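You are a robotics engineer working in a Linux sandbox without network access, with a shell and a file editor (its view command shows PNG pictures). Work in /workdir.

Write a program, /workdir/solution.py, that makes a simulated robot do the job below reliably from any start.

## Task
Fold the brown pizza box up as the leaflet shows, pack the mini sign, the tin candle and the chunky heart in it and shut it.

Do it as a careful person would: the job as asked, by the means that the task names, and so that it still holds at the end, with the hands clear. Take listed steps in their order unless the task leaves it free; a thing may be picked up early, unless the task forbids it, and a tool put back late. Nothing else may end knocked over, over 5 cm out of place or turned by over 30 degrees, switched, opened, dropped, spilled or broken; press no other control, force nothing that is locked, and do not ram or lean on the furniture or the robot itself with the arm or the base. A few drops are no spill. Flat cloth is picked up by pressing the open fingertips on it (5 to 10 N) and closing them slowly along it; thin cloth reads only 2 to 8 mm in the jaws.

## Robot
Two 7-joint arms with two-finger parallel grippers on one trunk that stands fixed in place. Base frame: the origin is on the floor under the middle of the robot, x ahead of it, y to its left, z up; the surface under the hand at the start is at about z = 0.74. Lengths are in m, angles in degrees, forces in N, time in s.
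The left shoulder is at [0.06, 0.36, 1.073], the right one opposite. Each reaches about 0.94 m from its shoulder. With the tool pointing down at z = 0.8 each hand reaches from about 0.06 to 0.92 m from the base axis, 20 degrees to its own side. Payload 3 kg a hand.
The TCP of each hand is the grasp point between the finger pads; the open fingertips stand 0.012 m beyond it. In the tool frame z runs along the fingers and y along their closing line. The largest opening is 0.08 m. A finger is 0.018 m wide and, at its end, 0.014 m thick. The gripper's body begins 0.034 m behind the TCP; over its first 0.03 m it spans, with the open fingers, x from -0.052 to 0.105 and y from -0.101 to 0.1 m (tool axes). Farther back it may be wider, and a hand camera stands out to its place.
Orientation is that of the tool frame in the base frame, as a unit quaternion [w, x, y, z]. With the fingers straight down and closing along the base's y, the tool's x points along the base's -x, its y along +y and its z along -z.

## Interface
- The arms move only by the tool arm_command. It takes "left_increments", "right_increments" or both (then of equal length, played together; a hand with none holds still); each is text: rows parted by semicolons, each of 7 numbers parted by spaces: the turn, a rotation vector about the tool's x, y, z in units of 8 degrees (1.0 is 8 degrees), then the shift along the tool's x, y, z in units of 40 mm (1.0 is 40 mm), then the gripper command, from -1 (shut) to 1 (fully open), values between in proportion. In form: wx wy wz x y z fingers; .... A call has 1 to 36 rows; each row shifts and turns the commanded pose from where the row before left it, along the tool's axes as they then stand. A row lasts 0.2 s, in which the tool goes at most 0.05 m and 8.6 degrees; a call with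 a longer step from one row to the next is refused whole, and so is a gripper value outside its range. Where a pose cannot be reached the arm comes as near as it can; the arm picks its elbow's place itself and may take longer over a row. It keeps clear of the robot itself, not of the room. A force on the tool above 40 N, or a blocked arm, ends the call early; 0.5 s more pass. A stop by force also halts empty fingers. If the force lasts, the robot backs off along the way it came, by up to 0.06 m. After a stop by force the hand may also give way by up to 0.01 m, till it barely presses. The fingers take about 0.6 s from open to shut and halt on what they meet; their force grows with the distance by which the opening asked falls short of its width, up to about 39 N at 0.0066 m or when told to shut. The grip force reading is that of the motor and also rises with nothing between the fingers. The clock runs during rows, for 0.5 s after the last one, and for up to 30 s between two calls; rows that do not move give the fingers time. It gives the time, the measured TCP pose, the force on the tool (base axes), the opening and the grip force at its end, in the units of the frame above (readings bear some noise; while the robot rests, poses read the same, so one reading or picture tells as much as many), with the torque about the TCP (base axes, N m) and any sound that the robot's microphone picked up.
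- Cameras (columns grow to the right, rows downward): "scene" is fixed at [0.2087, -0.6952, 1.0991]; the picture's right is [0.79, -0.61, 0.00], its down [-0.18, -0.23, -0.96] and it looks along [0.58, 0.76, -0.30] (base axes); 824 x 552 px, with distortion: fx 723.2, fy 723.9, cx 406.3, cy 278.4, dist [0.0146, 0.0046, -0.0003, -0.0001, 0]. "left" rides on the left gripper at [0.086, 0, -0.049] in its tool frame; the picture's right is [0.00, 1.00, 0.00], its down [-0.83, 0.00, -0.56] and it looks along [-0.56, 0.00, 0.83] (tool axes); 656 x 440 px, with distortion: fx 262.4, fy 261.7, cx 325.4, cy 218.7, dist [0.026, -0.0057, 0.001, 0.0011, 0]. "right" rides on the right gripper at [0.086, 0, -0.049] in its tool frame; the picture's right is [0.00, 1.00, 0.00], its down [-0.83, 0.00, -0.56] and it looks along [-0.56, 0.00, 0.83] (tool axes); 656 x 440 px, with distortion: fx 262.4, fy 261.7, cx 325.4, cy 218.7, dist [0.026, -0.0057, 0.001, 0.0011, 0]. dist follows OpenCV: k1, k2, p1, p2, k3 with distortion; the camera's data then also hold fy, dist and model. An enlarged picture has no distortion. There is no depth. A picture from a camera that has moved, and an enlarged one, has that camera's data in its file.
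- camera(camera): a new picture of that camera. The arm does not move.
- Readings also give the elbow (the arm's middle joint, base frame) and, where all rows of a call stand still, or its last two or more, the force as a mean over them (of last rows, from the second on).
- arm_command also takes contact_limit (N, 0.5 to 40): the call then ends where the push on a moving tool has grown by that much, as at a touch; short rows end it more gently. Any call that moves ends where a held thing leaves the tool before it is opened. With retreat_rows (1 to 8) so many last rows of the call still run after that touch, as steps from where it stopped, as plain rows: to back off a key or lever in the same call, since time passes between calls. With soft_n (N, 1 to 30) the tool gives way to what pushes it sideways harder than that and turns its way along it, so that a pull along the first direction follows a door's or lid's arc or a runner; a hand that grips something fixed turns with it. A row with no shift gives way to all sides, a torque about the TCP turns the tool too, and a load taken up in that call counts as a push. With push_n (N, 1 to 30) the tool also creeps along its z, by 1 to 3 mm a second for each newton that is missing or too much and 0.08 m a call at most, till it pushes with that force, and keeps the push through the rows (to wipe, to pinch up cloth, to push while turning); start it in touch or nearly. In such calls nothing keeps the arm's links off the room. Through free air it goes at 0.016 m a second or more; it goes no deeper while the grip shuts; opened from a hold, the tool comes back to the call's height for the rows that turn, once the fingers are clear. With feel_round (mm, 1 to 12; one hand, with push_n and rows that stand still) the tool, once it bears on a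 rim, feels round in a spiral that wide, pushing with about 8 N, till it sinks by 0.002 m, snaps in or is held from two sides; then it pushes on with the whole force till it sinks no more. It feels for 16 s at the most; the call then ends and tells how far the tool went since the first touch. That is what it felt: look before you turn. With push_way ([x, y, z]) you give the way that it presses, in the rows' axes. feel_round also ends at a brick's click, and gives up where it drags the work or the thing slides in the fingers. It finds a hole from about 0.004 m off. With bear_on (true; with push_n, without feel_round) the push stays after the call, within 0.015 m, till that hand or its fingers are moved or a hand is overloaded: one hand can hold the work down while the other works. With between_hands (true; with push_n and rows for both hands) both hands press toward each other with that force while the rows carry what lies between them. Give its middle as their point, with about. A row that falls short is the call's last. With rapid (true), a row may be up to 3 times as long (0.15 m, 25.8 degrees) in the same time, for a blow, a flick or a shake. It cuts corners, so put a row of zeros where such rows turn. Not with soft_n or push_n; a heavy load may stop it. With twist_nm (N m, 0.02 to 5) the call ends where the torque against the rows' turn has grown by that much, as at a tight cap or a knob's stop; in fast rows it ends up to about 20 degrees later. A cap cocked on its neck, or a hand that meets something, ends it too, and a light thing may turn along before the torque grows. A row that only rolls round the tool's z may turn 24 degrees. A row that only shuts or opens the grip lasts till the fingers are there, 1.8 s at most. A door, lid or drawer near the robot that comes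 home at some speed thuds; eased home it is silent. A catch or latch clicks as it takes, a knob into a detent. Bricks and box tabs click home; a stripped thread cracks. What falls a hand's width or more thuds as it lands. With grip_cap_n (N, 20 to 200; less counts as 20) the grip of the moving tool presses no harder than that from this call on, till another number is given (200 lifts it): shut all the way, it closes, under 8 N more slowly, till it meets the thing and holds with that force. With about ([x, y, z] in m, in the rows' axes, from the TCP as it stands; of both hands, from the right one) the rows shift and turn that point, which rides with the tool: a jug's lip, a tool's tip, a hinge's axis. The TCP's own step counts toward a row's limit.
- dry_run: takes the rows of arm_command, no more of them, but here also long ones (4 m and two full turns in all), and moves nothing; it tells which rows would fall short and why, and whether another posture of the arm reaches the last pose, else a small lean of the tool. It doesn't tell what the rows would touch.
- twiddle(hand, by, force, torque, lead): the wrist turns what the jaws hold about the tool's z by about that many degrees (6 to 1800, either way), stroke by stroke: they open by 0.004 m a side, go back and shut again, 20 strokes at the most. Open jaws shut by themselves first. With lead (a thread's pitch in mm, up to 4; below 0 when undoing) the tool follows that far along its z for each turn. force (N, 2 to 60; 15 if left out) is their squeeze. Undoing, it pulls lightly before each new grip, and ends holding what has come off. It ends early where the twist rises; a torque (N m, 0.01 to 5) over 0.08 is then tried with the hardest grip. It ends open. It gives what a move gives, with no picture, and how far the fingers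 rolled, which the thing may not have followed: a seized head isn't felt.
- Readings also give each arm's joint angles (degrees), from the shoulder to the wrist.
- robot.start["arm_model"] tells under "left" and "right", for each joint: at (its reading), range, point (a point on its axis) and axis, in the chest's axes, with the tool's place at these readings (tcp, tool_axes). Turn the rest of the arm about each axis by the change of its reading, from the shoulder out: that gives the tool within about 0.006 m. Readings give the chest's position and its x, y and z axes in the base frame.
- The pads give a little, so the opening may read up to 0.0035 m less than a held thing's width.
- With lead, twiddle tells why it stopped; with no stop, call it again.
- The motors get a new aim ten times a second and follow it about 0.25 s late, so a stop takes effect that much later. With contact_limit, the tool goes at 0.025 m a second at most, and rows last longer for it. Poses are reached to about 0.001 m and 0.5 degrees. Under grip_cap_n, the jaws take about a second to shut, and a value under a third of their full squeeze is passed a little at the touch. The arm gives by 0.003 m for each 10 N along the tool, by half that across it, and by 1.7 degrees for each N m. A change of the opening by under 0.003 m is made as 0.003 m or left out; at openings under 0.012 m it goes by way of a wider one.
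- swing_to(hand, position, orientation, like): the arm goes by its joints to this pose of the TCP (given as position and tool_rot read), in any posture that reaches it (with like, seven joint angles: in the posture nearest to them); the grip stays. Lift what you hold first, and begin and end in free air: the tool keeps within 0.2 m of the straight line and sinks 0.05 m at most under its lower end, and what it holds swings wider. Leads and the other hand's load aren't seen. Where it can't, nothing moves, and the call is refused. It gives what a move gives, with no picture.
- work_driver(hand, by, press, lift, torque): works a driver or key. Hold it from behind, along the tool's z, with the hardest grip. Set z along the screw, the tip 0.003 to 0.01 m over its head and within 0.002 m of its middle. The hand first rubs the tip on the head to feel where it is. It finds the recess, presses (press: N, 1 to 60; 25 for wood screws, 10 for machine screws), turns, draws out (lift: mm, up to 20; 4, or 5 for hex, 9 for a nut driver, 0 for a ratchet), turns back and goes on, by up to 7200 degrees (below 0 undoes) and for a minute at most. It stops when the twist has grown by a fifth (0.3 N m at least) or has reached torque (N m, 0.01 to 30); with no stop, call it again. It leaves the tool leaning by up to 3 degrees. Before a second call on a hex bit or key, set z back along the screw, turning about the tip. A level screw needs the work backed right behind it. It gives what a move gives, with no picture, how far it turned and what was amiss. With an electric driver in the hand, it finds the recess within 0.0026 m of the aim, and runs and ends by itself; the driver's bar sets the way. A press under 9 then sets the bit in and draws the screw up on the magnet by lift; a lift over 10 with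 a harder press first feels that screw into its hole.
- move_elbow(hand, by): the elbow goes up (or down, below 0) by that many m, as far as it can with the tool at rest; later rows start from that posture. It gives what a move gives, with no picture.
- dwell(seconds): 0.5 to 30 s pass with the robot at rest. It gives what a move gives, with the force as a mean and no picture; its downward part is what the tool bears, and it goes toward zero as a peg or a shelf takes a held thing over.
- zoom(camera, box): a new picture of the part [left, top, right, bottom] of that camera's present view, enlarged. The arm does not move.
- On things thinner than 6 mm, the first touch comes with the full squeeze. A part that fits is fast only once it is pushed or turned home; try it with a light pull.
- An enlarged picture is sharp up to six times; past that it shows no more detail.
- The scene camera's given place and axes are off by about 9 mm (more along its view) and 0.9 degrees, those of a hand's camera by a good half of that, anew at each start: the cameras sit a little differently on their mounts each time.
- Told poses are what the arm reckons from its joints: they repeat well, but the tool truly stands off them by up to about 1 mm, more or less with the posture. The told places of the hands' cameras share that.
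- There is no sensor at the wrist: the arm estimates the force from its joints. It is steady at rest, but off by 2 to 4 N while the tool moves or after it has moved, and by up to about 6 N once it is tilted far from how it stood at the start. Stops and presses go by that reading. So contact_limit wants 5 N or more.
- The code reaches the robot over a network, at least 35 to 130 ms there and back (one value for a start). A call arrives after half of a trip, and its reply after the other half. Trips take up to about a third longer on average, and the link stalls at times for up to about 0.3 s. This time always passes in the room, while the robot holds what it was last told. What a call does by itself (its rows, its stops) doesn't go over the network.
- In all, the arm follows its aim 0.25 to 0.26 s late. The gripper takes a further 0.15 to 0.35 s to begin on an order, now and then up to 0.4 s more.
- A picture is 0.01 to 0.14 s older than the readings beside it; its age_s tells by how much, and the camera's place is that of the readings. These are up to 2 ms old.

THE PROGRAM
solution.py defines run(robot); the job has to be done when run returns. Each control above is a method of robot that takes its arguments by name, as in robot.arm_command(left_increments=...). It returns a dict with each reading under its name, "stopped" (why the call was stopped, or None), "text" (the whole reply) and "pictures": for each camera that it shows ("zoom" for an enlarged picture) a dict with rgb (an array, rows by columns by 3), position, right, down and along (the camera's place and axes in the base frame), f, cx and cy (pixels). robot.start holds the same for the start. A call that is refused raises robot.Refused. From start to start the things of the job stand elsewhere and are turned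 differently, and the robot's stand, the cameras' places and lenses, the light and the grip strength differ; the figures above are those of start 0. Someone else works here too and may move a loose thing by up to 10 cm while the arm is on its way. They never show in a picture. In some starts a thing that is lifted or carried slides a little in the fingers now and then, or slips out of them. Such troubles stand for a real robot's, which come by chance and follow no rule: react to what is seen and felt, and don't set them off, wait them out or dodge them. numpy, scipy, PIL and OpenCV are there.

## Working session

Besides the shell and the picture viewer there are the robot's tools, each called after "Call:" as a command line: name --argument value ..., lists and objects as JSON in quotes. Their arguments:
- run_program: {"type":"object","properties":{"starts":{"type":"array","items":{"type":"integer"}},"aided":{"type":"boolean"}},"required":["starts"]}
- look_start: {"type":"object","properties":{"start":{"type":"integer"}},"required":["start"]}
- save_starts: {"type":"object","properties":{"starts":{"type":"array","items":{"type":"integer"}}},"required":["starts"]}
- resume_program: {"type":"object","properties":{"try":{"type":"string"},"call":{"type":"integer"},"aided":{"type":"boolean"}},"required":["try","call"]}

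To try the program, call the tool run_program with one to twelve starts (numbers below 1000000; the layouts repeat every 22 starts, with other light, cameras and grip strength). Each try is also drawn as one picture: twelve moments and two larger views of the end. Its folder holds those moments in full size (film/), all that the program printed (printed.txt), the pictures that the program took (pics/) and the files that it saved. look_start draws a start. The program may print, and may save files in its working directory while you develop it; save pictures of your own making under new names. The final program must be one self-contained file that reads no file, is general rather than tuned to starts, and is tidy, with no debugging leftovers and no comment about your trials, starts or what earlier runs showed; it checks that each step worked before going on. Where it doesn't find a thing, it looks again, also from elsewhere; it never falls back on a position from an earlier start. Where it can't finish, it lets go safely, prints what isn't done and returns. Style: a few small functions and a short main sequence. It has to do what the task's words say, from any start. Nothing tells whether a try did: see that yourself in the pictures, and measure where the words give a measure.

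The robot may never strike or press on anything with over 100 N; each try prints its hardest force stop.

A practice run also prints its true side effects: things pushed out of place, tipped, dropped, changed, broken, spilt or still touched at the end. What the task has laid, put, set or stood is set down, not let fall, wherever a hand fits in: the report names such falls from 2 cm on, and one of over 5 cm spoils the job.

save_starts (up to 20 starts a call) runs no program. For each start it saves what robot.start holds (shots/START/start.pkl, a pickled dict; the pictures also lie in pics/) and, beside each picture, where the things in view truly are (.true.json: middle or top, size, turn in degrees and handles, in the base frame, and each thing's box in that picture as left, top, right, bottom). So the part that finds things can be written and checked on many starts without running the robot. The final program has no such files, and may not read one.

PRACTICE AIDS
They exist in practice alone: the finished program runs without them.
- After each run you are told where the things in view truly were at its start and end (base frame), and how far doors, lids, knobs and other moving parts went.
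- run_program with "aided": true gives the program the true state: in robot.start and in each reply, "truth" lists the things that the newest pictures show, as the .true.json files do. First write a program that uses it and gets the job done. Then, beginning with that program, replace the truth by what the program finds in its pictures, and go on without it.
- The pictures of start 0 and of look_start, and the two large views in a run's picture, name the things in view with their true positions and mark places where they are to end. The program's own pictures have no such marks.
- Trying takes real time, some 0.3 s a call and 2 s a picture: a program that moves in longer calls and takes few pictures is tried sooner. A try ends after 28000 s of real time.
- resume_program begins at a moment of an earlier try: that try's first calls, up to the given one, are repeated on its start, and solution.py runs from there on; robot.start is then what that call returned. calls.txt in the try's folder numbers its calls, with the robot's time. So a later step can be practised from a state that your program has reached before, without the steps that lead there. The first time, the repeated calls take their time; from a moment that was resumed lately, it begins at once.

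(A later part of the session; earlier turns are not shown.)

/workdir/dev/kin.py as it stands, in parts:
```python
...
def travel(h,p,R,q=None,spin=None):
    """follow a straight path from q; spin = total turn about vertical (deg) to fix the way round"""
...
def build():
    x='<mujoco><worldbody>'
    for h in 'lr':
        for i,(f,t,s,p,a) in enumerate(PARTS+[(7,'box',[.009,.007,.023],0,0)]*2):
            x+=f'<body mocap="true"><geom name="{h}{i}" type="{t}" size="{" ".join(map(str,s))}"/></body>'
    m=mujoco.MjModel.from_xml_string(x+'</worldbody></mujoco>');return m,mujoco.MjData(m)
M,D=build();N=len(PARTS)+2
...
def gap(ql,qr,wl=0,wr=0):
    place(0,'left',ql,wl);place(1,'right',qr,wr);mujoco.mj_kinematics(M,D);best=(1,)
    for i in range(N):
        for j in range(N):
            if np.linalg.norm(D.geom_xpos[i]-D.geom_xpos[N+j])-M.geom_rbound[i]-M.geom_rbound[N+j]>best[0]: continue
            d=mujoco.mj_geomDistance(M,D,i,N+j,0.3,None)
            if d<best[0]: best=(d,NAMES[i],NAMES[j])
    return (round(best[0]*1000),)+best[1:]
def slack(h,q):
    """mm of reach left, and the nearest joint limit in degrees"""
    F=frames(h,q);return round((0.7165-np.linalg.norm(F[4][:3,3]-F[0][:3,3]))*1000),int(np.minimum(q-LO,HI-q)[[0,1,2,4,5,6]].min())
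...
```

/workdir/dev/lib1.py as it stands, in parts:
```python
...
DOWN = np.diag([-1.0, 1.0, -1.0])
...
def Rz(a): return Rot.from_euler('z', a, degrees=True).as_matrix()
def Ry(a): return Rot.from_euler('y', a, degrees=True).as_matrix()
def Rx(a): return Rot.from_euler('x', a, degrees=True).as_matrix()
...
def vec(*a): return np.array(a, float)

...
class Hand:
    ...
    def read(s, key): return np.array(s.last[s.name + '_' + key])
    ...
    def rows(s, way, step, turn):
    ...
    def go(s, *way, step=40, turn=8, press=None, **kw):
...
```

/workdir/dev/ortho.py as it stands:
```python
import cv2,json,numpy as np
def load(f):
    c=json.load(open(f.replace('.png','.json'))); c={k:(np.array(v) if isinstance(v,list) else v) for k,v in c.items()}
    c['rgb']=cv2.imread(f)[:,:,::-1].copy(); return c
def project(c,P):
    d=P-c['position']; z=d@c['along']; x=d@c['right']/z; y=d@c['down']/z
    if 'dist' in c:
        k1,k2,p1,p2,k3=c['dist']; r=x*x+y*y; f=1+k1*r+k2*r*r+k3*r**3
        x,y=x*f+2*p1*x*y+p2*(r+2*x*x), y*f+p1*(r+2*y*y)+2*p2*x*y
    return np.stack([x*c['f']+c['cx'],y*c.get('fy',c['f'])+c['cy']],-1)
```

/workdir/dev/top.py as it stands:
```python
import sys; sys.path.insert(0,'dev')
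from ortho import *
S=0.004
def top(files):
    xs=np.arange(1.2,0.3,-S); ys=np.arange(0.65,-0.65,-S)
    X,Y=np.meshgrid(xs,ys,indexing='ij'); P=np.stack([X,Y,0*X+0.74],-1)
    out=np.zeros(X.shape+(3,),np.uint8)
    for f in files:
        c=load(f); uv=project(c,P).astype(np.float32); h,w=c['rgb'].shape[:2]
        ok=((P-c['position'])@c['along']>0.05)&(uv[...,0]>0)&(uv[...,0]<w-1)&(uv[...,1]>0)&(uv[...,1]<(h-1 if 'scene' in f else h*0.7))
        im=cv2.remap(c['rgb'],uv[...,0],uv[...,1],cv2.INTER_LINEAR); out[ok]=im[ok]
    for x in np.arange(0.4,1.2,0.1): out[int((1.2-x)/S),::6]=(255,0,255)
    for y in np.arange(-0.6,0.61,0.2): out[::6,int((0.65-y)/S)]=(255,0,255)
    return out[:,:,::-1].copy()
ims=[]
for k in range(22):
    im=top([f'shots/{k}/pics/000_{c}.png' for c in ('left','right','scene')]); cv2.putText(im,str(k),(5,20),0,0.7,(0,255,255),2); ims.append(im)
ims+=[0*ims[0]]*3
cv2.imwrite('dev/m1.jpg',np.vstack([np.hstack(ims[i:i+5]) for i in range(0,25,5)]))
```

```bash
cd /workdir; python3 dev/top.py; python3 - <<'E'
import json,glob
for k in (0,4):
  for f in sorted(glob.glob(f'shots/{k}/pics/*.true.json')):
    d=json.load(open(f)); print(f,[t['name'] for t in d['things'] if not t['name'].startswith('brown')])
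d=json.load(open('shots/6/pics/000_scene.true.json'))
for t in d['things']: print(t)
E
```

```text
shots/0/pics/000_left.true.json ['mini sign', 'tin candle', 'chunky heart']
shots/0/pics/000_right.true.json ['mini sign', 'tin candle', 'chunky heart']
shots/0/pics/000_scene.true.json ['mini sign', 'tin candle', 'chunky heart']
shots/4/pics/000_left.true.json ['mini sign', 'tin candle', 'chunky heart']
shots/4/pics/000_right.true.json ['mini sign', 'tin candle', 'chunky heart']
shots/4/pics/000_scene.true.json ['mini sign', 'tin candle', 'chunky heart']
{'name': 'brown pizza box', 'centre': [0.574, 0.095, 0.741], 'size': [0.173, 0.183, 0.003], 'yaw': -177.0, 'tilt': 0, 'foot_top_z': [0.74, 0.743], 'box': [264, 297, 390, 347]}
{'name': 'mini sign', 'centre': [0.618, -0.327, 0.751], 'size': [0.09, 0.05, 0.022], 'yaw': -92.0, 'tilt': 0, 'foot_top_z': [0.74, 0.762], 'box': [439, 382, 501, 430]}
{'name': 'brown pizza box inside', 'top': [0.574, 0.094, 0.743], 'size': [0.146, 0.146], 'yaw': -177.0}
{'name': 'tin candle', 'centre': [0.844, -0.317, 0.756], 'size': [0.053, 0.053, 0.032], 'yaw': -105.0, 'tilt': 0, 'foot_top_z': [0.74, 0.772], 'box': [568, 350, 604, 382]}
{'name': 'chunky heart', 'centre': [0.659, 0.348, 0.75], 'size': [0.056, 0.051, 0.02], 'yaw': 83.0, 'tilt': 0, 'foot_top_z': [0.74, 0.76], 'box': [304, 265, 328, 282]}
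{'name': 'brown pizza box front wall', 'centre': [0.567, 0.211, 0.741], 'moves': 'turns', 'axis': [1.0, 0.06, 0.0], 'pivot': [0.569, 0.187, 0.741], 'now': -0.0, 'shut_open': [90.0, 0.0], 'box': [254, 291, 344, 314]}
{'name': 'brown pizza box wall top', 'centre': [0.566, 0.238, 0.741], 'moves': 'turns', 'axis': [1.0, 0.06, 0.0], 'pivot': [0.566, 0.235, 0.741], 'now': -0.0, 'shut_open': [90.0, 0.0], 'box': [255, 290, 331, 306]}
{'name': 'brown pizza box inner wall', 'centre': [0.564, 0.265, 0.741], 'handles': [[0.563, 0.281, 0.741]], 'moves': 'turns', 'axis': [1.0, 0.06, 0.0], 'pivot': [0.566, 0.241, 0.741], 'now': 0.0, 'shut_open': [90.0, 0.0], 'box': [248, 284, 330, 305]}
{'name': 'brown pizza box left front ear', 'centre': [0.678, 0.219, 0.741], 'handles': [[0.667, 0.241, 0.741]], 'moves': 'turns', 'axis': [1.0, 0.06, 0.0], 'pivot': [0.68, 0.19, 0.741], 'now': -0.0, 'shut_open': [90.0, 0.0], 'box': [334, 286, 364, 298]}
{'name': 'brown pizza box left side', 'centre': [0.684, 0.102, 0.741], 'moves': 'turns', 'axis': [0.06, -1.0, 0.0], 'pivot': [0.66, 0.1, 0.741], 'now': 0.0, 'shut_open': [90.0, 0.0], 'box': [346, 293, 411, 326]}
{'name': 'brown pizza box right front ear', 'centre': [0.457, 0.206, 0.741], 'handles': [[0.46, 0.229, 0.741]], 'moves': 'turns', 'axis': [1.0, 0.06, 0.0], 'pivot': [0.458, 0.177, 0.741], 'now': -0.0, 'shut_open': [90.0, 0.0], 'box': [234, 305, 262, 319]}
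{'name': 'brown pizza box right lid wing', 'centre': [0.486, -0.139, 0.741], 'handles': [[0.474, -0.151, 0.741]], 'moves': 'turns', 'axis': [-0.06, 1.0, 0.0], 'pivot': [0.505, -0.135, 0.741], 'now': 0.0, 'shut_open': [90.0, 0.0], 'box': [309, 357, 365, 399]}
{'name': 'brown pizza box right side', 'centre': [0.463, 0.089, 0.741], 'moves': 'turns', 'axis': [-0.06, 1.0, 0.0], 'pivot': [0.487, 0.09, 0.741], 'now': -0.0, 'shut_open': [90.0, 0.0], 'box': [241, 314, 302, 353]}
{'name': 'brown pizza box lid flap', 'centre': [0.593, -0.236, 0.741], 'handles': [[0.593, -0.249, 0.741]], 'moves': 'turns', 'axis': [-1.0, -0.06, 0.0], 'pivot': [0.591, -0.217, 0.741], 'now': 0.0, 'shut_open': [90.0, 0.0], 'box': [371, 371, 464, 406]}
{'name': 'brown pizza box lid', 'centre': [0.587, -0.131, 0.741], 'moves': 'turns', 'axis': [-1.0, -0.06, 0.0], 'pivot': [0.582, -0.044, 0.741], 'now': 0.0, 'shut_open': [90.0, 0.0], 'box': [317, 335, 459, 398]}
{'name': 'brown pizza box back wall', 'centre': [0.58, -0.02, 0.741], 'moves': 'turns', 'axis': [-1.0, -0.06, 0.0], 'pivot': [0.579, 0.004, 0.741], 'now': -0.0, 'shut_open': [90.0, 0.0], 'box': [304, 326, 404, 358]}
```

View /workdir/dev/m1.jpg

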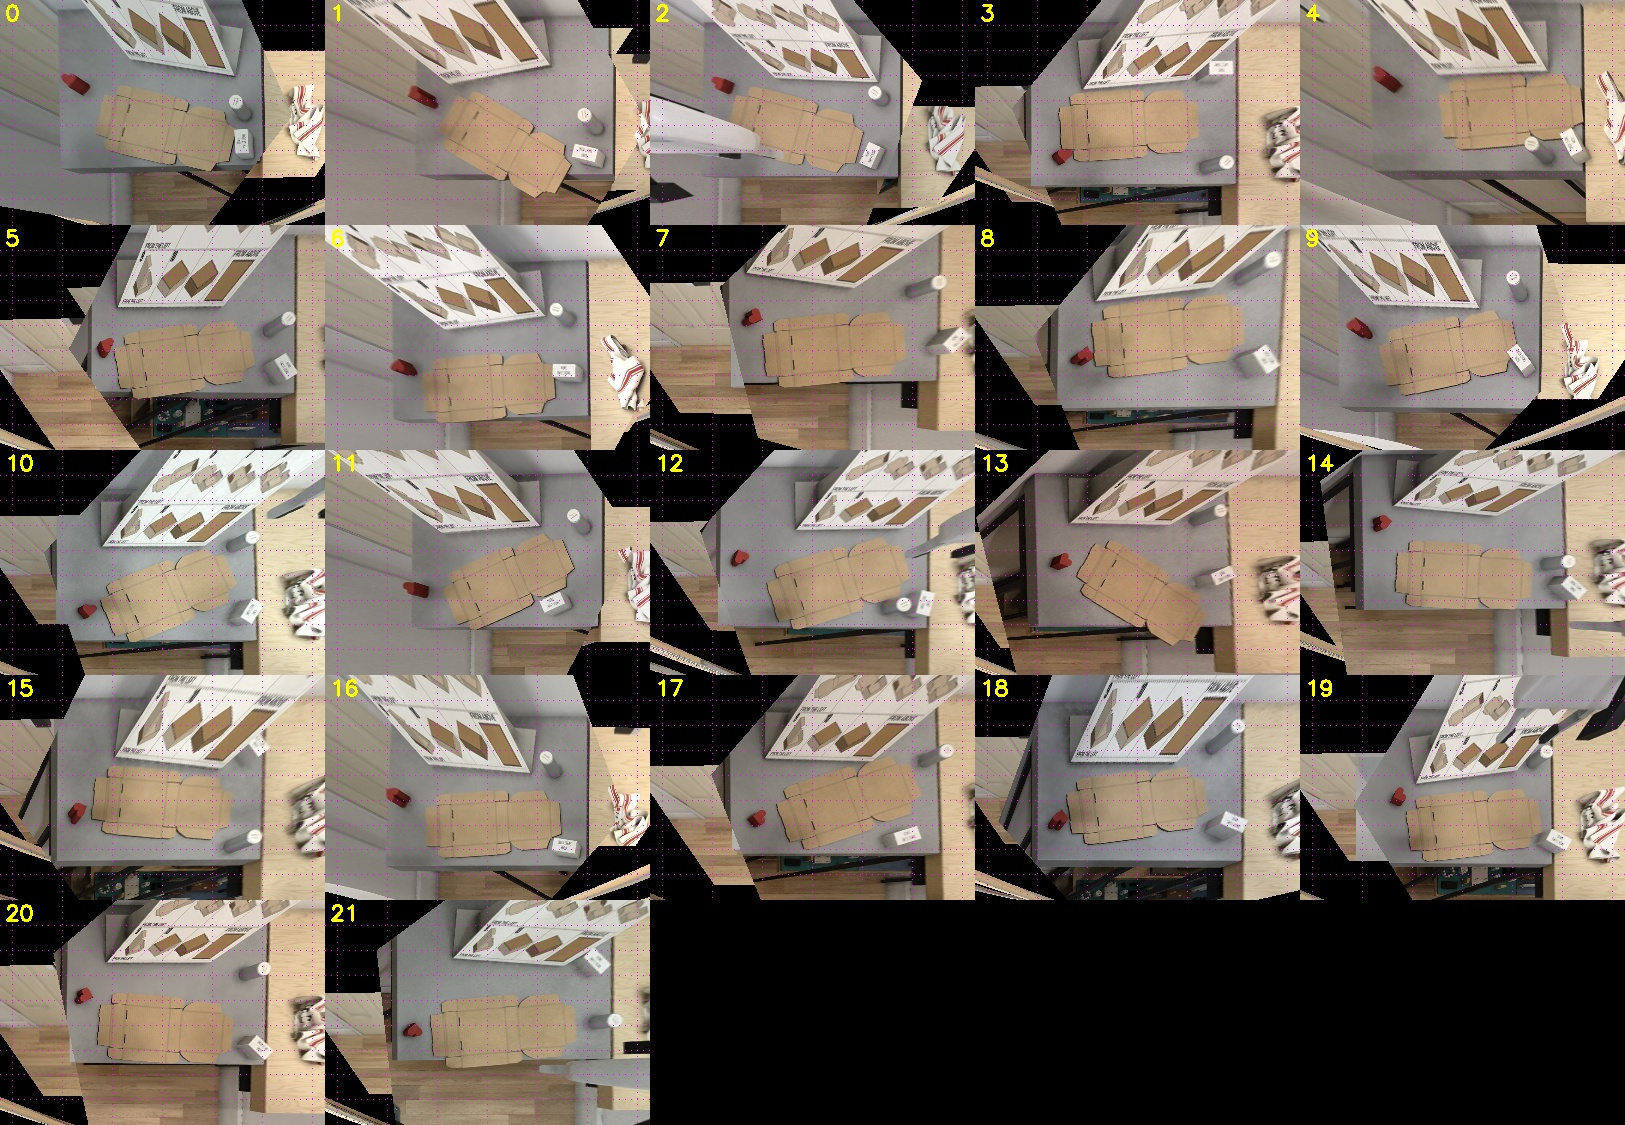

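```bash
cd /workdir/dev; cat > scan.py <<'E'
from kin import *
def ori(psi,lx=0,ly=0):
    """camera heading psi; top of the tool leans lx toward +X, ly toward +Y"""
    return Rx(-ly)@Ry(lx)@Rz(psi-180)@DOWN
def q_of(h,o,tip,psi,lx=0,ly=0,off=(0,0,12)):
    R=ori(psi,lx,ly); p=(np.array(o)+np.array(tip)-R@np.array(off))/1000
    q,e=travel(h,p+[0,0,0.1],Rz(psi-180)@DOWN,spin=None) if psi==180 else travel(h,p+[0,0,0.1],Rz(psi-180)@DOWN,spin=psi-180)
    q,e=travel(h,p,R,q); return q,e
def chk(tag,L,Rr,xs=(550,660),ys=(60,),wl=.08,wr=.08):
    out=[]
    for x in xs:
      for y in ys:
        o=(x,y,740); ql,el=q_of('left',o,*L); qr,er=q_of('right',o,*Rr)
        out.append(f"({x},{y}) gap{gap(ql,qr,wl,wr)} L{slack('left',ql)}{'!' if el>1e-3 else ''} R{slack('right',qr)}{'!' if er>1e-3 else ''}")
    print(tag,' | '.join(out))
if __name__=='__main__':
    chk('far bite',((95,0,0),90,3),((-70,0,3),180,-20))
    chk('far over',((71,0,30),90),((-70,0,3),180,-20))
    chk('far over x-face',((65,0,30),360),((-70,0,3),180,-20))
    for ly in (0,10):
      for Y in (0,30):
        chk(f'near over ly{ly} Y{Y}',((50,Y,3),360,0,ly),((-65,-Y,30),180,-20))
        chk(f'near over180 ly{ly} Y{Y}',((50,Y,3),180,0,ly),((-65,-Y,30),180,-20))
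        chk(f'near over270 ly{ly} Y{Y}',((50,Y,3),360,0,ly),((-71,-Y-20,30),270,-10,-10))
    chk('far wing bite',((-65,-240,3),180,-20),((82,-240,0),270,3))
    chk('far wing over',((-65,-240,3),180,-20),((60,-240,20),270))
    chk('far wing over xface',((-65,-240,3),180,-20),((55,-240,20),0))
    chk('near wing over',((-55,-230,20),180,-20),((60,-250,3),0))
    chk('near wing over, left holds',((50,-210,3),360),((-55,-250,20),180,-20))
    chk('far wing bite, right holds',((82,-240,0),90,3),((-65,-240,3),180,-20))
    chk('far wing over, right holds',((60,-240,20),90),((-65,-240,3),180,-20))
E
python3 scan.py
```

```text
far bite (550,60) gap(0, 'body', 'body') L(126, 51) R(224, 31) | (660,60) gap(31, 'fore1', 'wrist6b') L(28, 32) R(157, 48)
far over (550,60) gap(11, 'body', 'block') L(162, 58) R(224, 31) | (660,60) gap(0, 'body', 'block') L(64, 43) R(157, 48)
far over x-face (550,60) gap(-56, 'fore1', 'fore2') L(144, 0)! R(224, 31) | (660,60) gap(-42, 'fore1', 'fore2') L(57, 0)! R(157, 48)
near over ly0 Y0 (550,60) gap(-55, 'fore1', 'fore2') L(151, 0)! R(227, 32) | (660,60) gap(-56, 'fore1', 'fore2') L(65, 0)! R(160, 51)
near over180 ly0 Y0 (550,60) gap(-6, 'stalk', 'block') L(175, 57) R(227, 32) | (660,60) gap(-10, 'wrist6a', 'wrist6b') L(79, 43) R(160, 51)
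near over270 ly0 Y0 (550,60) gap(-43, 'fore1', 'fore2') L(151, 0)! R(257, 39) | (660,60) gap(-50, 'fore1', 'wrist5') L(65, 0)! R(178, 48)
near over ly0 Y30 (550,60) gap(-43, 'fore1', 'wrist6b') L(164, 0)! R(246, 31) | (660,60) gap(-27, 'fore1', 'wrist6b') L(76, 0)! R(178, 48)
near over180 ly0 Y30 (550,60) gap(-5, 'cam', 'body') L(189, 59) R(246, 31) | (660,60) gap(-5, 'cam', 'body') L(91, 45) R(178, 48)
near over270 ly0 Y30 (550,60) gap(-26, 'body', 'body') L(164, 0)! R(277, 36) | (660,60) gap(-38, 'fore1', 'wrist5') L(76, 0)! R(195, 46)
near over ly10 Y0 (550,60) gap(-35, 'fore2', 'wrist6b') L(164, 0)! R(227, 32) | (660,60) gap(-38, 'fore1', 'wrist6b') L(76, 0)! R(160, 51)
near over180 ly10 Y0 (550,60) gap(-6, 'stalk', 'block') L(190, 55) R(227, 32) | (660,60) gap(-6, 'stalk', 'block') L(92, 44) R(160, 51)
near over270 ly10 Y0 (550,60) gap(-45, 'body', 'body') L(164, 0)! R(257, 39) | (660,60) gap(-46, 'body', 'body') L(76, 0)! R(178, 48)
near over ly10 Y30 (550,60) gap(-24, 'fore1', 'wrist6b') L(175, 0)! R(246, 31) | (660,60) gap(-37, 'fore1', 'wrist6b') L(86, 0)! R(178, 48)
near over180 ly10 Y30 (550,60) gap(-5, 'cam', 'body') L(202, 54) R(246, 31) | (660,60) gap(-5, 'cam', 'body') L(103, 46) R(178, 48)
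near over270 ly10 Y30 (550,60) gap(-20, 'body', 'body') L(175, 0)! R(277, 36) | (660,60) gap(-17, 'body', 'body') L(86, 0)! R(195, 46)
far wing bite (550,60) gap(-38, 'wrist5', 'wrist5') L(136, 35) R(182, 58) | (660,60) gap(-13, 'wrist5', 'wrist5') L(74, 40) R(78, 43)
far wing over (550,60) gap(-48, 'wrist5', 'wrist5') L(136, 35) R(216, 59) | (660,60) gap(-22, 'wrist5', 'wrist5') L(74, 40) R(113, 50)
far wing over xface (550,60) gap(-60, 'fore1', 'fore1') L(136, 35) R(193, 0)! | (660,60) gap(-73, 'fore2', 'fore2') L(74, 40) R(100, 0)!
near wing over (550,60) gap(-73, 'wrist5', 'fore2') L(142, 37) R(188, 0)! | (660,60) gap(-84, 'wrist5', 'fore2') L(78, 43) R(95, 0)!
near wing over, left holds (550,60) gap(-24, 'body', 'block') L(42, 0)! R(362, 16) | (660,60) gap(-28, 'body', 'body') L(-3, 0)! R(274, 28)
far wing bite, right holds (550,60) gap(0, 'body', 'body') L(1, 20) R(363, 14) | (660,60) gap(-14, 'body', 'body') L(-2, 18)! R(275, 26)
far wing over, right holds (550,60) gap(-6, 'body', 'block') L(27, 33) R(363, 14) | (660,60) gap(-23, 'body', 'block') L(-3, 18)! R(275, 26)
```

```bash
cd /workdir/dev; python3 - <<'E'
from scan import *
import pickle
st=pickle.load(open('../shots/6/start.pkl','rb'))
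for h in ('left','right'): print(h,[ (j['range']) for j in st['arm_model'][h]['joints']] if 'joints' in st['arm_model'][h] else st['arm_model'][h])
for h,y in (('left',60),('left',-170),('right',60),('right',-170)):
    print(h,y,[(psi,int(q_of(h,(620,y,740),(0,0,0),psi)[0][6])) for psi in (-45,0,45,90,180,270,315,360,405)])
E
grep -l dry_run ../runs/*/solution.py; grep -h -i -m3 "short\|dry" ../runs/017_start21/printed.txt ../runs/024_start21/printed.txt | cut -c1-600
```

```text
left {'at': [8.6, 5.8, 5.28, 120.05, -0.68, 54.14, 14.25], 'range': [[-164.0, 164.0], [-99.0, 99.0], [-164.0, 164.0], [6.0, 174.0], [-164.0, 164.0], [-33.0, 179.0], [-209.0, 119.0]], 'point': [[0.06, 0.36, 0.0], [0.06, 0.36, 0.0], [0.0916, 0.3552, 0.3144], [0.1713, 0.3355, 0.3061], [0.5201, 0.248, 0.1482], [0.5201, 0.248, 0.1482], [0.6055, 0.2263, 0.0413]], 'axis': [[0.0, 0.0, -1.0], [0.1495, 0.9888, 0.0], [-0.1, 0.0151, -0.9949], [0.2394, 0.9709, -0.0093], [-0.7859, 0.1994, 0.5853], [0.2461, 0.9692, 0.0003], [-0.0007, -0.0002, 1.0]], 'slides': [False, False, False, False, False, False, False], 'tcp': [0.6055, 0.2264, -0.0587], 'tool_axes': [[-1.0, 0.0, -0.0007], [0.0, 1.0, 0.0002], [0.0007, 0.0002, -1.0]]}
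right {'at': [11.01, -14.68, 7.48, 135.65, 2.21, 58.94, 17.09], 'range': [[-164.0, 164.0], [-99.0, 99.0], [-164.0, 164.0], [6.0, 174.0], [-164.0, 164.0], [-33.0, 179.0], [-209.0, 119.0]], 'point': [[0.06, -0.36, 0.0], [0.06, -0.36, 0.0], [-0.0186, -0.3753, 0.3057], [0.057, -0.3496, 0.3264], [0.4111, -0.2373, 0.1989], [0.4111, -0.2373, 0.1989], [0.4952, -0.2115, 0.0918]], 'axis': [[0.0, 0.0, 1.0], [-0.191, 0.9816, 0.0], [-0.2488, -0.0484, 0.9673], [-0.3129, 0.9492, -0.033], [0.8186, 0.252, -0.5161], [-0.2941, 0.9558, 0.0001], [-0.0002, 0.0, -1.0]], 'slides': [False, False, False, False, False, False, False], 'tcp': [0.4951, -0.2115, -0.0082], 'tool_axes': [[-1.0, -0.0003, 0.0002], [-0.0003, 1.0, 0.0], [-0.0002, 0.0, -1.0]]}
left 60 [(-45, -197), (0, -151), (45, -105), (90, -59), (180, 33), (270, 119), (315, 119), (360, 119), (405, 119)]
left -170 [(-45, -180), (0, -134), (45, -89), (90, -43), (180, 47), (270, 119), (315, 119), (360, 119), (405, 119)]
right 60 [(-45, 119), (0, 119), (45, 119), (90, 118), (180, 43), (270, -45), (315, -90), (360, -134), (405, -179)]
right -170 [(-45, 119), (0, 119), (45, 116), (90, 112), (180, 23), (270, -65), (315, -109), (360, -153), (405, -197)]
```

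```bash
cd /workdir/dev
python3 - <<'E'
s=open('kin.py').read()
# boxes as meshes (box-box distance is unreliable)
s=s.replace('''x+=f'<body mocap="true"><geom name="{h}{i}" type="{t}" size="{" ".join(map(str,s))}"/></body>\'''','''if t=='box':
                A+=f'<mesh name="m{h}{i}" vertex="{" ".join(str(v*sg) for a_ in (1,-1) for b_ in (1,-1) for c_ in (1,-1) for v,sg in zip(s,(a_,b_,c_)))}"/>'
                x+=f'<body mocap="true"><geom type="mesh" mesh="m{h}{i}"/></body>'
            else: x+=f'<body mocap="true"><geom name="{h}{i}" type="{t}" size="{" ".join(map(str,s))}"/></body>\'''')
s=s.replace("x='<mujoco><worldbody>'","x='<mujoco><worldbody>';A=''").replace("x+'</worldbody></mujoco>'","x+'</worldbody><asset>'+A+'</asset></mujoco>'")
open('kin.py','w').write(s)
E
cat > s2.py <<'E'
from scan import *
chk('far bite',((95,0,0),90,3),((-70,0,3),180,-20))
chk('far over',((71,0,30),90),((-70,0,3),180,-20))
chk('far over x-face',((65,0,30),0),((-70,0,3),180,-20))
chk('far over x-face Y30',((65,30,30),0),((-60,-30,3),180,-10))
for ly in (0,10):
  for Y in (0,30):
    chk(f'near over ly{ly} Y{Y}',((60,Y,3),0,0,ly),((-65,-Y,30),180,-20))
for ly in (0,10):
  for Y in (0,30):
    print(ly,Y)
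    chk(' far wing bite',((-65,-240+Y,3),180,-20,ly),((82,-240-Y,0),270,3),ys=(60,120))
    chk(' far wing over xface',((-65,-240+Y,3),180,-20,ly),((55,-240-Y,20),360),ys=(60,120))
    chk(' near wing over',((-55,-240+Y,20),180,-20,ly),((60,-240-Y,3),360),ys=(60,120))
E
python3 s2.py | sed "s/[',]//g"
```

```text
far bite (55060) gap(37 body block) L(126 51) R(224 31) | (66060) gap(31 fore1 wrist6b) L(28 32) R(157 48)
far over (55060) gap(11 body block) L(162 58) R(224 31) | (66060) gap(0 body body) L(64 43) R(157 48)
far over x-face (55060) gap(27 wrist6a wrist6b) L(167 57) R(224 31) | (66060) gap(25 wrist6a wrist6b) L(70 44) R(157 48)
far over x-face Y30 (55060) gap(23 wrist6a wrist6b) L(181 54) R(229 48) | (66060) gap(0 body body) L(81 46) R(151 53)
near over ly0 Y0 (55060) gap(0 wrist6a wrist6b) L(167 56) R(227 32) | (66060) gap(-3 wrist6a wrist6b) L(70 42) R(160 51)
near over ly0 Y30 (55060) gap(34 wrist6a link7) L(180 55) R(246 31) | (66060) gap(25 wrist6a wrist6b) L(82 44) R(178 48)
near over ly10 Y0 (55060) gap(2 wrist6a wrist6b) L(181 46) R(227 32) | (66060) gap(1 wrist6a wrist6b) L(83 43) R(160 51)
near over ly10 Y30 (55060) gap(38 wrist6a body) L(193 42) R(246 31) | (66060) gap(36 wrist6a wrist6b) L(93 41) R(178 48)
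0 0
 far wing bite (55060) gap(-38 wrist5 wrist5) L(136 35) R(182 58) | (550120) gap(-32 wrist5 wrist5) L(181 34) R(162 55) | (66060) gap(-13 wrist5 wrist5) L(74 40) R(78 43) | (660120) gap(-14 wrist6b fore2) L(116 47) R(61 40)
 far wing over xface (55060) gap(-49 wrist5 wrist5) L(136 35) R(221 54) | (550120) gap(-42 wrist5 wrist5) L(181 34) R(199 60) | (66060) gap(-22 wrist5 wrist5) L(74 40) R(117 49) | (660120) gap(-25 wrist6b fore2) L(116 47) R(99 48)
 near wing over (55060) gap(-43 wrist5 wrist5) L(134 37) R(213 54) | (550120) gap(-36 wrist6c wrist5) L(179 36) R(191 59) | (66060) gap(-41 wrist6b fore2) L(71 41) R(110 48) | (660120) gap(-49 wrist6b fore2) L(113 48) R(92 45)
0 30
 far wing bite (55060) gap(13 wrist5 wrist5) L(159 35) R(190 59) | (550120) gap(0 body body) L(202 34) R(173 57) | (66060) gap(4 wrist6b fore2) L(95 44) R(85 45) | (660120) gap(7 wrist6b fore2) L(136 50) R(70 42)
 far wing over xface (55060) gap(-19 wrist6b wrist5) L(159 35) R(229 51) | (550120) gap(-25 wrist6b wrist5) L(202 34) R(211 57) | (66060) gap(-10 wrist6b wrist5) L(95 44) R(125 46) | (660120) gap(-22 wrist6b wrist5) L(136 50) R(109 50)
 near wing over (55060) gap(-34 wrist6b wrist5) L(157 36) R(221 51) | (550120) gap(-38 wrist6b wrist5) L(201 36) R(203 57) | (66060) gap(-27 wrist6b fore2) L(92 45) R(117 46) | (660120) gap(-37 wrist6b wrist5) L(133 51) R(101 47)
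10 0
 far wing bite (55060) gap(-3 wrist5 wrist5) L(157 34) R(182 58) | (550120) gap(6 wrist5 wrist5) L(201 34) R(162 55) | (66060) gap(2 wrist6b fore2) L(93 42) R(78 43) | (660120) gap(4 wrist6b fore2) L(134 42) R(61 40)
 far wing over xface (55060) gap(-16 wrist6b wrist5) L(157 34) R(221 54) | (550120) gap(-28 wrist6b wrist5) L(201 34) R(199 60) | (66060) gap(-12 wrist6b fore2) L(93 42) R(117 49) | (660120) gap(-17 wrist6b wrist5) L(134 42) R(99 48)
 near wing over (55060) gap(-30 wrist6c wrist5) L(156 36) R(213 54) | (550120) gap(-42 wrist6b wrist5) L(200 37) R(191 59) | (66060) gap(-29 wrist6b fore2) L(91 43) R(110 48) | (660120) gap(-30 wrist6b wrist5) L(131 44) R(92 45)
10 30
 far wing bite (55060) gap(17 wrist6b wrist5) L(179 35) R(190 59) | (550120) gap(16 wrist6b wrist5) L(222 31) R(173 57) | (66060) gap(20 wrist6b wrist5) L(114 45) R(85 45) | (660120) gap(16 wrist6b wrist5) L(153 39) R(70 42)
 far wing over xface (55060) gap(-10 wrist6b wrist5) L(179 35) R(229 51) | (550120) gap(-3 wrist6b wrist5) L(222 31) R(211 57) | (66060) gap(-12 wrist6b wrist5) L(114 45) R(125 46) | (660120) gap(-9 wrist6b wrist5) L(153 39) R(109 50)
 near wing over (55060) gap(-26 wrist6b wrist5) L(178 36) R(221 51) | (550120) gap(-16 link7 wrist5) L(221 33) R(203 57) | (66060) gap(-29 wrist6b wrist5) L(111 46) R(117 46) | (660120) gap(-25 wrist6b wrist5) L(151 41) R(101 47)
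```

```bash
cd /workdir/dev; cat > s2.py <<'E'
from scan import *
for ly in (0,10,20):
  for dY in (70,90,110):
    print(ly,dY)
    chk(' far wing bite',((-20,-275+dY,3),90,0,ly),((82,-275,0),270,3))
    chk(' near wing over',((20,-275+dY,3),90,0,ly),((-60,-275,20),270,0,-10))
    chk(' far side bite',((95,70,0),90,3),((-20,70-dY,3),270,0,-ly))
    chk(' near side over',((20,70,3),90,0,ly),((-70,70-dY,30),270,0,-10))
E
python3 s2.py | sed "s/[',]//g"
```

```text
0 70
 far wing bite (55060) gap(-74 wrist6b wrist5) L(104 47) R(191 59) | (66060) gap(-79 wrist6b wrist5) L(26 32) R(86 45)
 near wing over (55060) gap(-4 block body) L(77 43) R(346 42) | (66060) gap(-3 block body) L(-3 14) R(243 53)
 far side bite (55060) gap(-2 body block) L(154 55) R(161 55) | (66060) gap(-2 body block) L(52 38) R(78 43)
 near side over (55060) gap(-4 block body) L(232 55) R(226 51) | (66060) gap(-4 block body) L(133 52) R(142 53)
0 90
 far wing bite (55060) gap(-55 wrist6b wrist5) L(118 50) R(191 59) | (66060) gap(-60 wrist6b wrist5) L(39 35) R(86 45)
 near wing over (55060) gap(16 block body) L(90 45) R(346 42) | (66060) gap(0 body block) L(9 25) R(243 53)
 far side bite (55060) gap(8 body block) L(154 55) R(174 57) | (66060) gap(8 body block) L(52 38) R(89 45)
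 near side over (55060) gap(16 block body) L(232 55) R(239 50) | (66060) gap(16 block body) L(133 52) R(154 55)
0 110
 far wing bite (55060) gap(-36 wrist6b wrist5) L(132 52) R(191 59) | (66060) gap(-40 wrist6b wrist5) L(52 38) R(86 45)
 near wing over (55060) gap(36 block body) L(104 47) R(346 42) | (66060) gap(36 block body) L(21 30) R(243 53)
 far side bite (55060) gap(0 body body) L(154 55) R(187 58) | (66060) gap(28 body block) L(52 38) R(100 47)
 near side over (55060) gap(36 block body) L(232 55) R(252 49) | (66060) gap(36 block body) L(133 52) R(165 56)
10 70
 far wing bite (55060) gap(-45 wrist6b wrist5) L(128 49) R(191 59) | (66060) gap(-49 wrist6b wrist5) L(48 36) R(86 45)
 near wing over (55060) gap(7 block body) L(100 45) R(346 42) | (66060) gap(7 block body) L(17 27) R(243 53)
 far side bite (55060) gap(-2 block body) L(154 55) R(183 53) | (66060) gap(-2 block body) L(52 38) R(97 44)
 near side over (55060) gap(9 block body) L(243 50) R(226 51) | (66060) gap(9 block body) L(143 52) R(142 53)
10 90
 far wing bite (55060) gap(-26 wrist6b wrist5) L(141 51) R(191 59) | (66060) gap(-30 wrist6b wrist5) L(60 38) R(86 45)
 near wing over (55060) gap(27 block body) L(113 47) R(346 42) | (66060) gap(27 block body) L(29 31) R(243 53)
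 far side bite (55060) gap(16 block body) L(154 55) R(195 52) | (66060) gap(16 block body) L(52 38) R(108 46)
 near side over (55060) gap(0 block body) L(243 50) R(239 50) | (66060) gap(29 block body) L(143 52) R(154 55)
10 110
 far wing bite (55060) gap(-7 wrist6b wrist5) L(155 53) R(191 59) | (66060) gap(-11 wrist6b wrist5) L(72 41) R(86 45)
 near wing over (55060) gap(47 block body) L(126 49) R(346 42) | (66060) gap(47 block body) L(40 34) R(243 53)
 far side bite (55060) gap(36 block body) L(154 55) R(207 51) | (66060) gap(36 block body) L(52 38) R(118 47)
 near side over (55060) gap(49 block body) L(243 50) R(252 49) | (66060) gap(49 block body) L(143 52) R(165 56)
20 70
 far wing bite (55060) gap(-15 wrist6b wrist5) L(147 48) R(191 59) | (66060) gap(-19 wrist6b wrist5) L(65 37) R(86 45)
 near wing over (55060) gap(0 body block) L(118 45) R(346 42) | (66060) gap(17 block body) L(34 30) R(243 53)
 far side bite (55060) gap(6 block body) L(154 55) R(200 44) | (66060) gap(6 block body) L(52 38) R(112 43)
 near side over (55060) gap(0 body block) L(248 47) R(226 51) | (66060) gap(20 block body) L(148 51) R(142 53)
20 90
 far wing bite (55060) gap(4 wrist6b wrist5) L(160 48) R(191 59) | (66060) gap(-1 wrist6b wrist5) L(77 39) R(86 45)
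 near wing over (55060) gap(37 block body) L(131 46) R(346 42) | (66060) gap(37 block body) L(45 33) R(243 53)
 far side bite (55060) gap(0 body body) L(154 55) R(211 43) | (66060) gap(26 block body) L(52 38) R(122 45)
 near side over (55060) gap(39 block body) L(248 47) R(239 50) | (66060) gap(0 body f-) L(148 51) R(154 55)
20 110
 far wing bite (55060) gap(23 wrist6b wrist5) L(173 47) R(191 59) | (66060) gap(18 wrist6b wrist5) L(88 41) R(86 45)
 near wing over (55060) gap(55 block block) L(143 48) R(346 42) | (66060) gap(55 block block) L(56 35) R(243 53)
 far side bite (55060) gap(46 block body) L(154 55) R(223 42) | (66060) gap(46 block body) L(52 38) R(132 46)
 near side over (55060) gap(58 block body) L(248 47) R(252 49) | (66060) gap(58 block body) L(148 51) R(165 56)
```

```bash
cd /workdir; cat dev/lib1.py > solution.py; cat >> solution.py <<'E'
def ori(psi,lx=0,ly=0): return Rx(-ly)@Ry(lx)@Rz(psi-180)@DOWN
def dry(robot,plans):
    args={}
    for n,way in plans.items():
        h=Hand(robot,n); rows=h.rows(way,1e4,1e4)
        args[n+'_increments']=';'.join(' '.join('%.4f'%v for v in r) for r in rows)
    return robot.dry_run(**args)
def plan(n,o,tip,psi,lx=0,ly=0):
    s=1 if n=='left' else -1
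    R=ori(psi,lx,ly); p=vec(*o)+vec(*tip)-R@vec(0,0,12)
    return [(None,ori((psi+180)/2),80),(None,ori(psi),80)]+[(p+vec(0,s*d,0),R,80) for d in np.arange(100,-41,-5)]
def run(robot):
    C=[(((-20,-185,3),90,0,10),((82,-275,0),270,3)),(((-65,-240,3),180,-20),((82,-240,0),270,3)),(((60,0,3),0),((-65,0,30),180,-20)),
       (((95,0,0),90,3),((-70,0,3),180,-20)),(((20,70,3),90),((-70,0,30),270,0,-10)),(((0,0,3),180),((0,-200,3),180)),(((0,0,3),90),((0,-100,3),270)),(((0,0,3),180),((0,-100,3),270)),(((0,0,3),90),((0,-100,3),180))]
    for i,(L,R) in enumerate(C):
        o=(600,60,840)
        r=dry(robot,{'left':plan('left',o,*L),'right':plan('right',o,*R)})
        if i==0: print(list(r))
        print(i,r['text'][:420])
E
```

```text
(no output)
```

Call:
run_program --starts '[6]' --aided true

```text
start 6: the program ran to its end; ended at 1 s after 9 calls; force stops 0; side effects: none; picture: runs/033_start6/film.png
truly, at the start (base frame, m): brown pizza box middle [0.574, 0.095, 0.741], turned -177.0 degrees; mini sign middle [0.618, -0.327, 0.751], turned -92.0 degrees; brown pizza box inside top [0.574, 0.094, 0.743], turned -177.0 degrees; tin candle middle [0.844, -0.317, 0.756], turned -105.0 degrees; chunky heart middle [0.659, 0.348, 0.75], turned 83.0 degrees; brown pizza box front wall middle [0.567, 0.211, 0.741], turned to -0.0 degrees (shut 90.0, open 0.0); brown pizza box wall top middle [0.566, 0.238, 0.741], turned to -0.0 degrees (shut 90.0, open 0.0); brown pizza box inner wall middle [0.564, 0.265, 0.741], turned to 0.0 degrees (shut 90.0, open 0.0); brown pizza box left front ear middle [0.678, 0.219, 0.741], turned to -0.0 degrees (shut 90.0, open 0.0); brown pizza box left side middle [0.684, 0.102, 0.741], turned to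 0.0 degrees (shut 90.0, open 0.0); brown pizza box right front ear middle [0.457, 0.206, 0.741], turned to -0.0 degrees (shut 90.0, open 0.0); brown pizza box right lid wing middle [0.486, -0.139, 0.741], turned to 0.0 degrees (shut 90.0, open 0.0); brown pizza box right side middle [0.463, 0.089, 0.741], turned to -0.0 degrees (shut 90.0, open 0.0); brown pizza box lid flap middle [0.593, -0.236, 0.741], turned to 0.0 degrees (shut 90.0, open 0.0); brown pizza box lid middle [0.587, -0.131, 0.741], turned to 0.0 degrees (shut 90.0, open 0.0); brown pizza box back wall middle [0.58, -0.02, 0.741], turned to -0.0 degrees (shut 90.0, open 0.0)
truly, at the end (base frame, m): brown pizza box middle [0.574, 0.095, 0.741], turned -177.0 degrees; mini sign middle [0.618, -0.327, 0.751], turned -92.0 degrees; brown pizza box inside top [0.574, 0.094, 0.743], turned -177.0 degrees; tin candle middle [0.844, -0.317, 0.756], turned -105.0 degrees; chunky heart middle [0.659, 0.348, 0.75], turned 83.0 degrees; brown pizza box front wall middle [0.567, 0.211, 0.741], turned to -0.0 degrees (shut 90.0, open 0.0); brown pizza box wall top middle [0.566, 0.238, 0.741], turned to -0.0 degrees (shut 90.0, open 0.0); brown pizza box inner wall middle [0.564, 0.265, 0.741], turned to 0.0 degrees (shut 90.0, open 0.0); brown pizza box left front ear middle [0.678, 0.219, 0.741], turned to -0.0 degrees (shut 90.0, open 0.0); brown pizza box left side middle [0.684, 0.102, 0.741], turned to 0.0 degrees (shut 90.0, open 0.0); brown pizza box right front ear middle [0.457, 0.206, 0.741], turned to -0.0 degrees (shut 90.0, open 0.0); brown pizza box right lid wing middle [0.486, -0.139, 0.741], turned to 0.0 degrees (shut 90.0, open 0.0); brown pizza box right side middle [0.463, 0.089, 0.741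], turned to -0.0 degrees (shut 90.0, open 0.0); brown pizza box lid flap middle [0.593, -0.236, 0.741], turned to 0.0 degrees (shut 90.0, open 0.0); brown pizza box lid middle [0.587, -0.131, 0.741], turned to 0.0 degrees (shut 90.0, open 0.0); brown pizza box back wall middle [0.58, -0.02, 0.741], turned to -0.0 degrees (shut 90.0, open 0.0)
truly, parts that move: brown pizza box front wall turns from 90 (shut) to 0 (open) degrees: -0 at the start, -0 to -0 on the way, -0 at the end; brown pizza box wall top turns from 90 (shut) to 0 (open) degrees: -0 at the start, -0 to -0 on the way, -0 at the end; brown pizza box inner wall turns from 90 (shut) to 0 (open) degrees: 0 at the start, 0 to 0 on the way, 0 at the end; brown pizza box left front ear turns from 90 (shut) to 0 (open) degrees: -0 at the start, -0 to -0 on the way, -0 at the end; brown pizza box left side turns from 90 (shut) to 0 (open) degrees: 0 at the start, 0 to 0 on the way, 0 at the end; brown pizza box right front ear turns from 90 (shut) to 0 (open) degrees: -0 at the start, -0 to -0 on the way, -0 at the end; brown pizza box right lid wing turns from 90 (shut) to 0 (open) degrees: 0 at the start, 0 to 0 on the way, 0 at the end; brown pizza box right side turns from 90 (shut) to 0 (open) degrees: -0 at the start, -0 to -0 on the way, -0 at the end
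['stopped', 'text', 'left hand would fall short', 'truth', 'pictures']
0 left hand would fall short: row 20 (row 20: the arm would meet the other arm; short by 0.004 m and 0.0 degrees; another posture of the arm reaches the last pose)
1 every row is in reach
2 every row is in reach
3 every row is in reach
4 every row is in reach
5 every row is in reach
6 every row is in reach
7 every row is in reach
8 every row is in reach
```

```bash
cd /workdir; cat dev/lib1.py > solution.py; cat >> solution.py <<'E'
import re
def ori(psi,lx=0,ly=0): return Rx(-ly)@Ry(lx)@Rz(psi-180)@DOWN
def dry(robot,h,way):
    p,R,w=h.p,h.R,h.w; rows=h.rows(way,1e4,1e4); h.p,h.R,h.w=p,R,w
    return robot.dry_run(**{h.name+'_increments':';'.join(' '.join('%.4f'%v for v in r) for r in rows)})
def P(o,tip,psi,lx=0,ly=0,d=0):
    R=ori(psi,lx,ly); return vec(*o)+vec(*tip)-R@vec(0,0,12)+vec(0,d,0),R,80
C=[(((-20,-185,3),90,0,10),((82,-275,0),270,3)),(((-65,-240,3),180,-20),((82,-240,0),270,3)),(((60,0,3),0),((-65,0,30),180,-20)),
   (((95,0,0),90,3),((-70,0,3),180,-20)),(((20,70,3),90),((-70,0,30),270,0,-10)),(((0,0,3),180),((0,-200,3),180)),(((0,0,3),90),((0,-100,3),270)),(((0,0,3),180),((0,-100,3),270)),(((0,0,3),90),((0,-100,3),180)),
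   (((-65,0,3),180,-20),((82,0,0),270,3))]
def run(robot):
    L,G=Hand(robot,'left'),Hand(robot,'right'); o=(600,60,840)
    L.go((vec(550,380,900),DOWN,80))
    for i,(l,r) in enumerate(C):
        G.go((None,DOWN,80),P(o,*r))
        ds=np.arange(180,-81,-10)
        t=dry(robot,L,[(None,ori((l[1]+180)/2),80),(None,ori(l[1]),80)]+[P(o,*l,d=d) for d in ds])['text']
        m=re.search(r'row (\d+): ([^;]*); short by ([\d.]+)',t)
        print(i,(ds[int(m[1])-3]+float(m[3])*1000,m[2]) if m else t[:80], G.read('joint angles'))
E
cd dev; cat > s2.py <<'E'
from scan import *
import re
exec(re.search(r'C=\[.*?\]\n',open('../solution.py').read(),re.S)[0])
for i,(l,r) in enumerate(C):
    qr,_=q_of('right',(600,60,840),*r); out=[]
    for d in range(180,-81,-10):
        g=gap(q_of('left',(600,60+d,840),*l)[0],qr,.08,.08)
        if g[0]!=0 and g[0]<32: out.append((d,g[0]))
        if g[0]<-8: break
    print(i,out,g[1:],qr.round())
E
python3 s2.py
```

```text
0 [(60, 29), (50, 19), (40, 10), (20, -10)] ('wrist6b', 'wrist5') [  6.  34.   7. 104.  -5.  45. -74.]
1 [(120, 27), (110, 22), (100, 18), (90, 15), (80, 14), (70, 13), (60, 7), (50, 2), (40, -2), (30, -5), (20, -7), (10, -12)] ('wrist5', 'wrist5') [  8.  35.   8. 102.  -5.  46. -71.]
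2 [(70, 30), (60, 24), (50, 18), (40, 13), (30, 8), (20, 3), (0, -2), (-10, -3), (-20, -2), (-40, 3), (-50, -1), (-60, -6), (-70, -11)] ('fore1', 'wrist6b') [ 37.  25.   5. 118. -37.  26.  73.]
3 [(-30, 28), (-40, 23), (-50, 18), (-60, 12), (-80, 1)] ('fore1', 'wrist6b') [ 40.  28.   2. 118. -38.  23.  76.]
4 [(30, 26), (20, 16), (0, -4), (-10, -14)] ('block', 'body') [ 20.  27.  21. 115.  -3.  33. -49.]
5 [(30, 30), (20, 20), (10, 10), (-10, -10)] ('body', 'body') [ 13.  25.   9. 120.  -6.  36.  27.]
6 [(20, 16), (10, 6), (0, -4), (-10, -14)] ('block', 'block') [ 18.  31.  13. 110. -10.  40. -53.]
7 [(80, 28), (70, 18), (50, -2), (40, -12)] ('body', 'block') [ 18.  31.  13. 110. -10.  40. -53.]
8 [(70, 18), (60, 8), (50, -2), (40, -12)] ('block', 'body') [ 20.  31.  11. 110.  -9.  40.  36.]
9 [(90, 31), (80, 24), (70, 17), (60, 12), (50, 6), (40, 2), (20, -1), (0, 2), (-10, -5), (-20, -11)] ('wrist6b', 'fore2') [ 25.  54.  13.  69. -10.  61. -52.]
```

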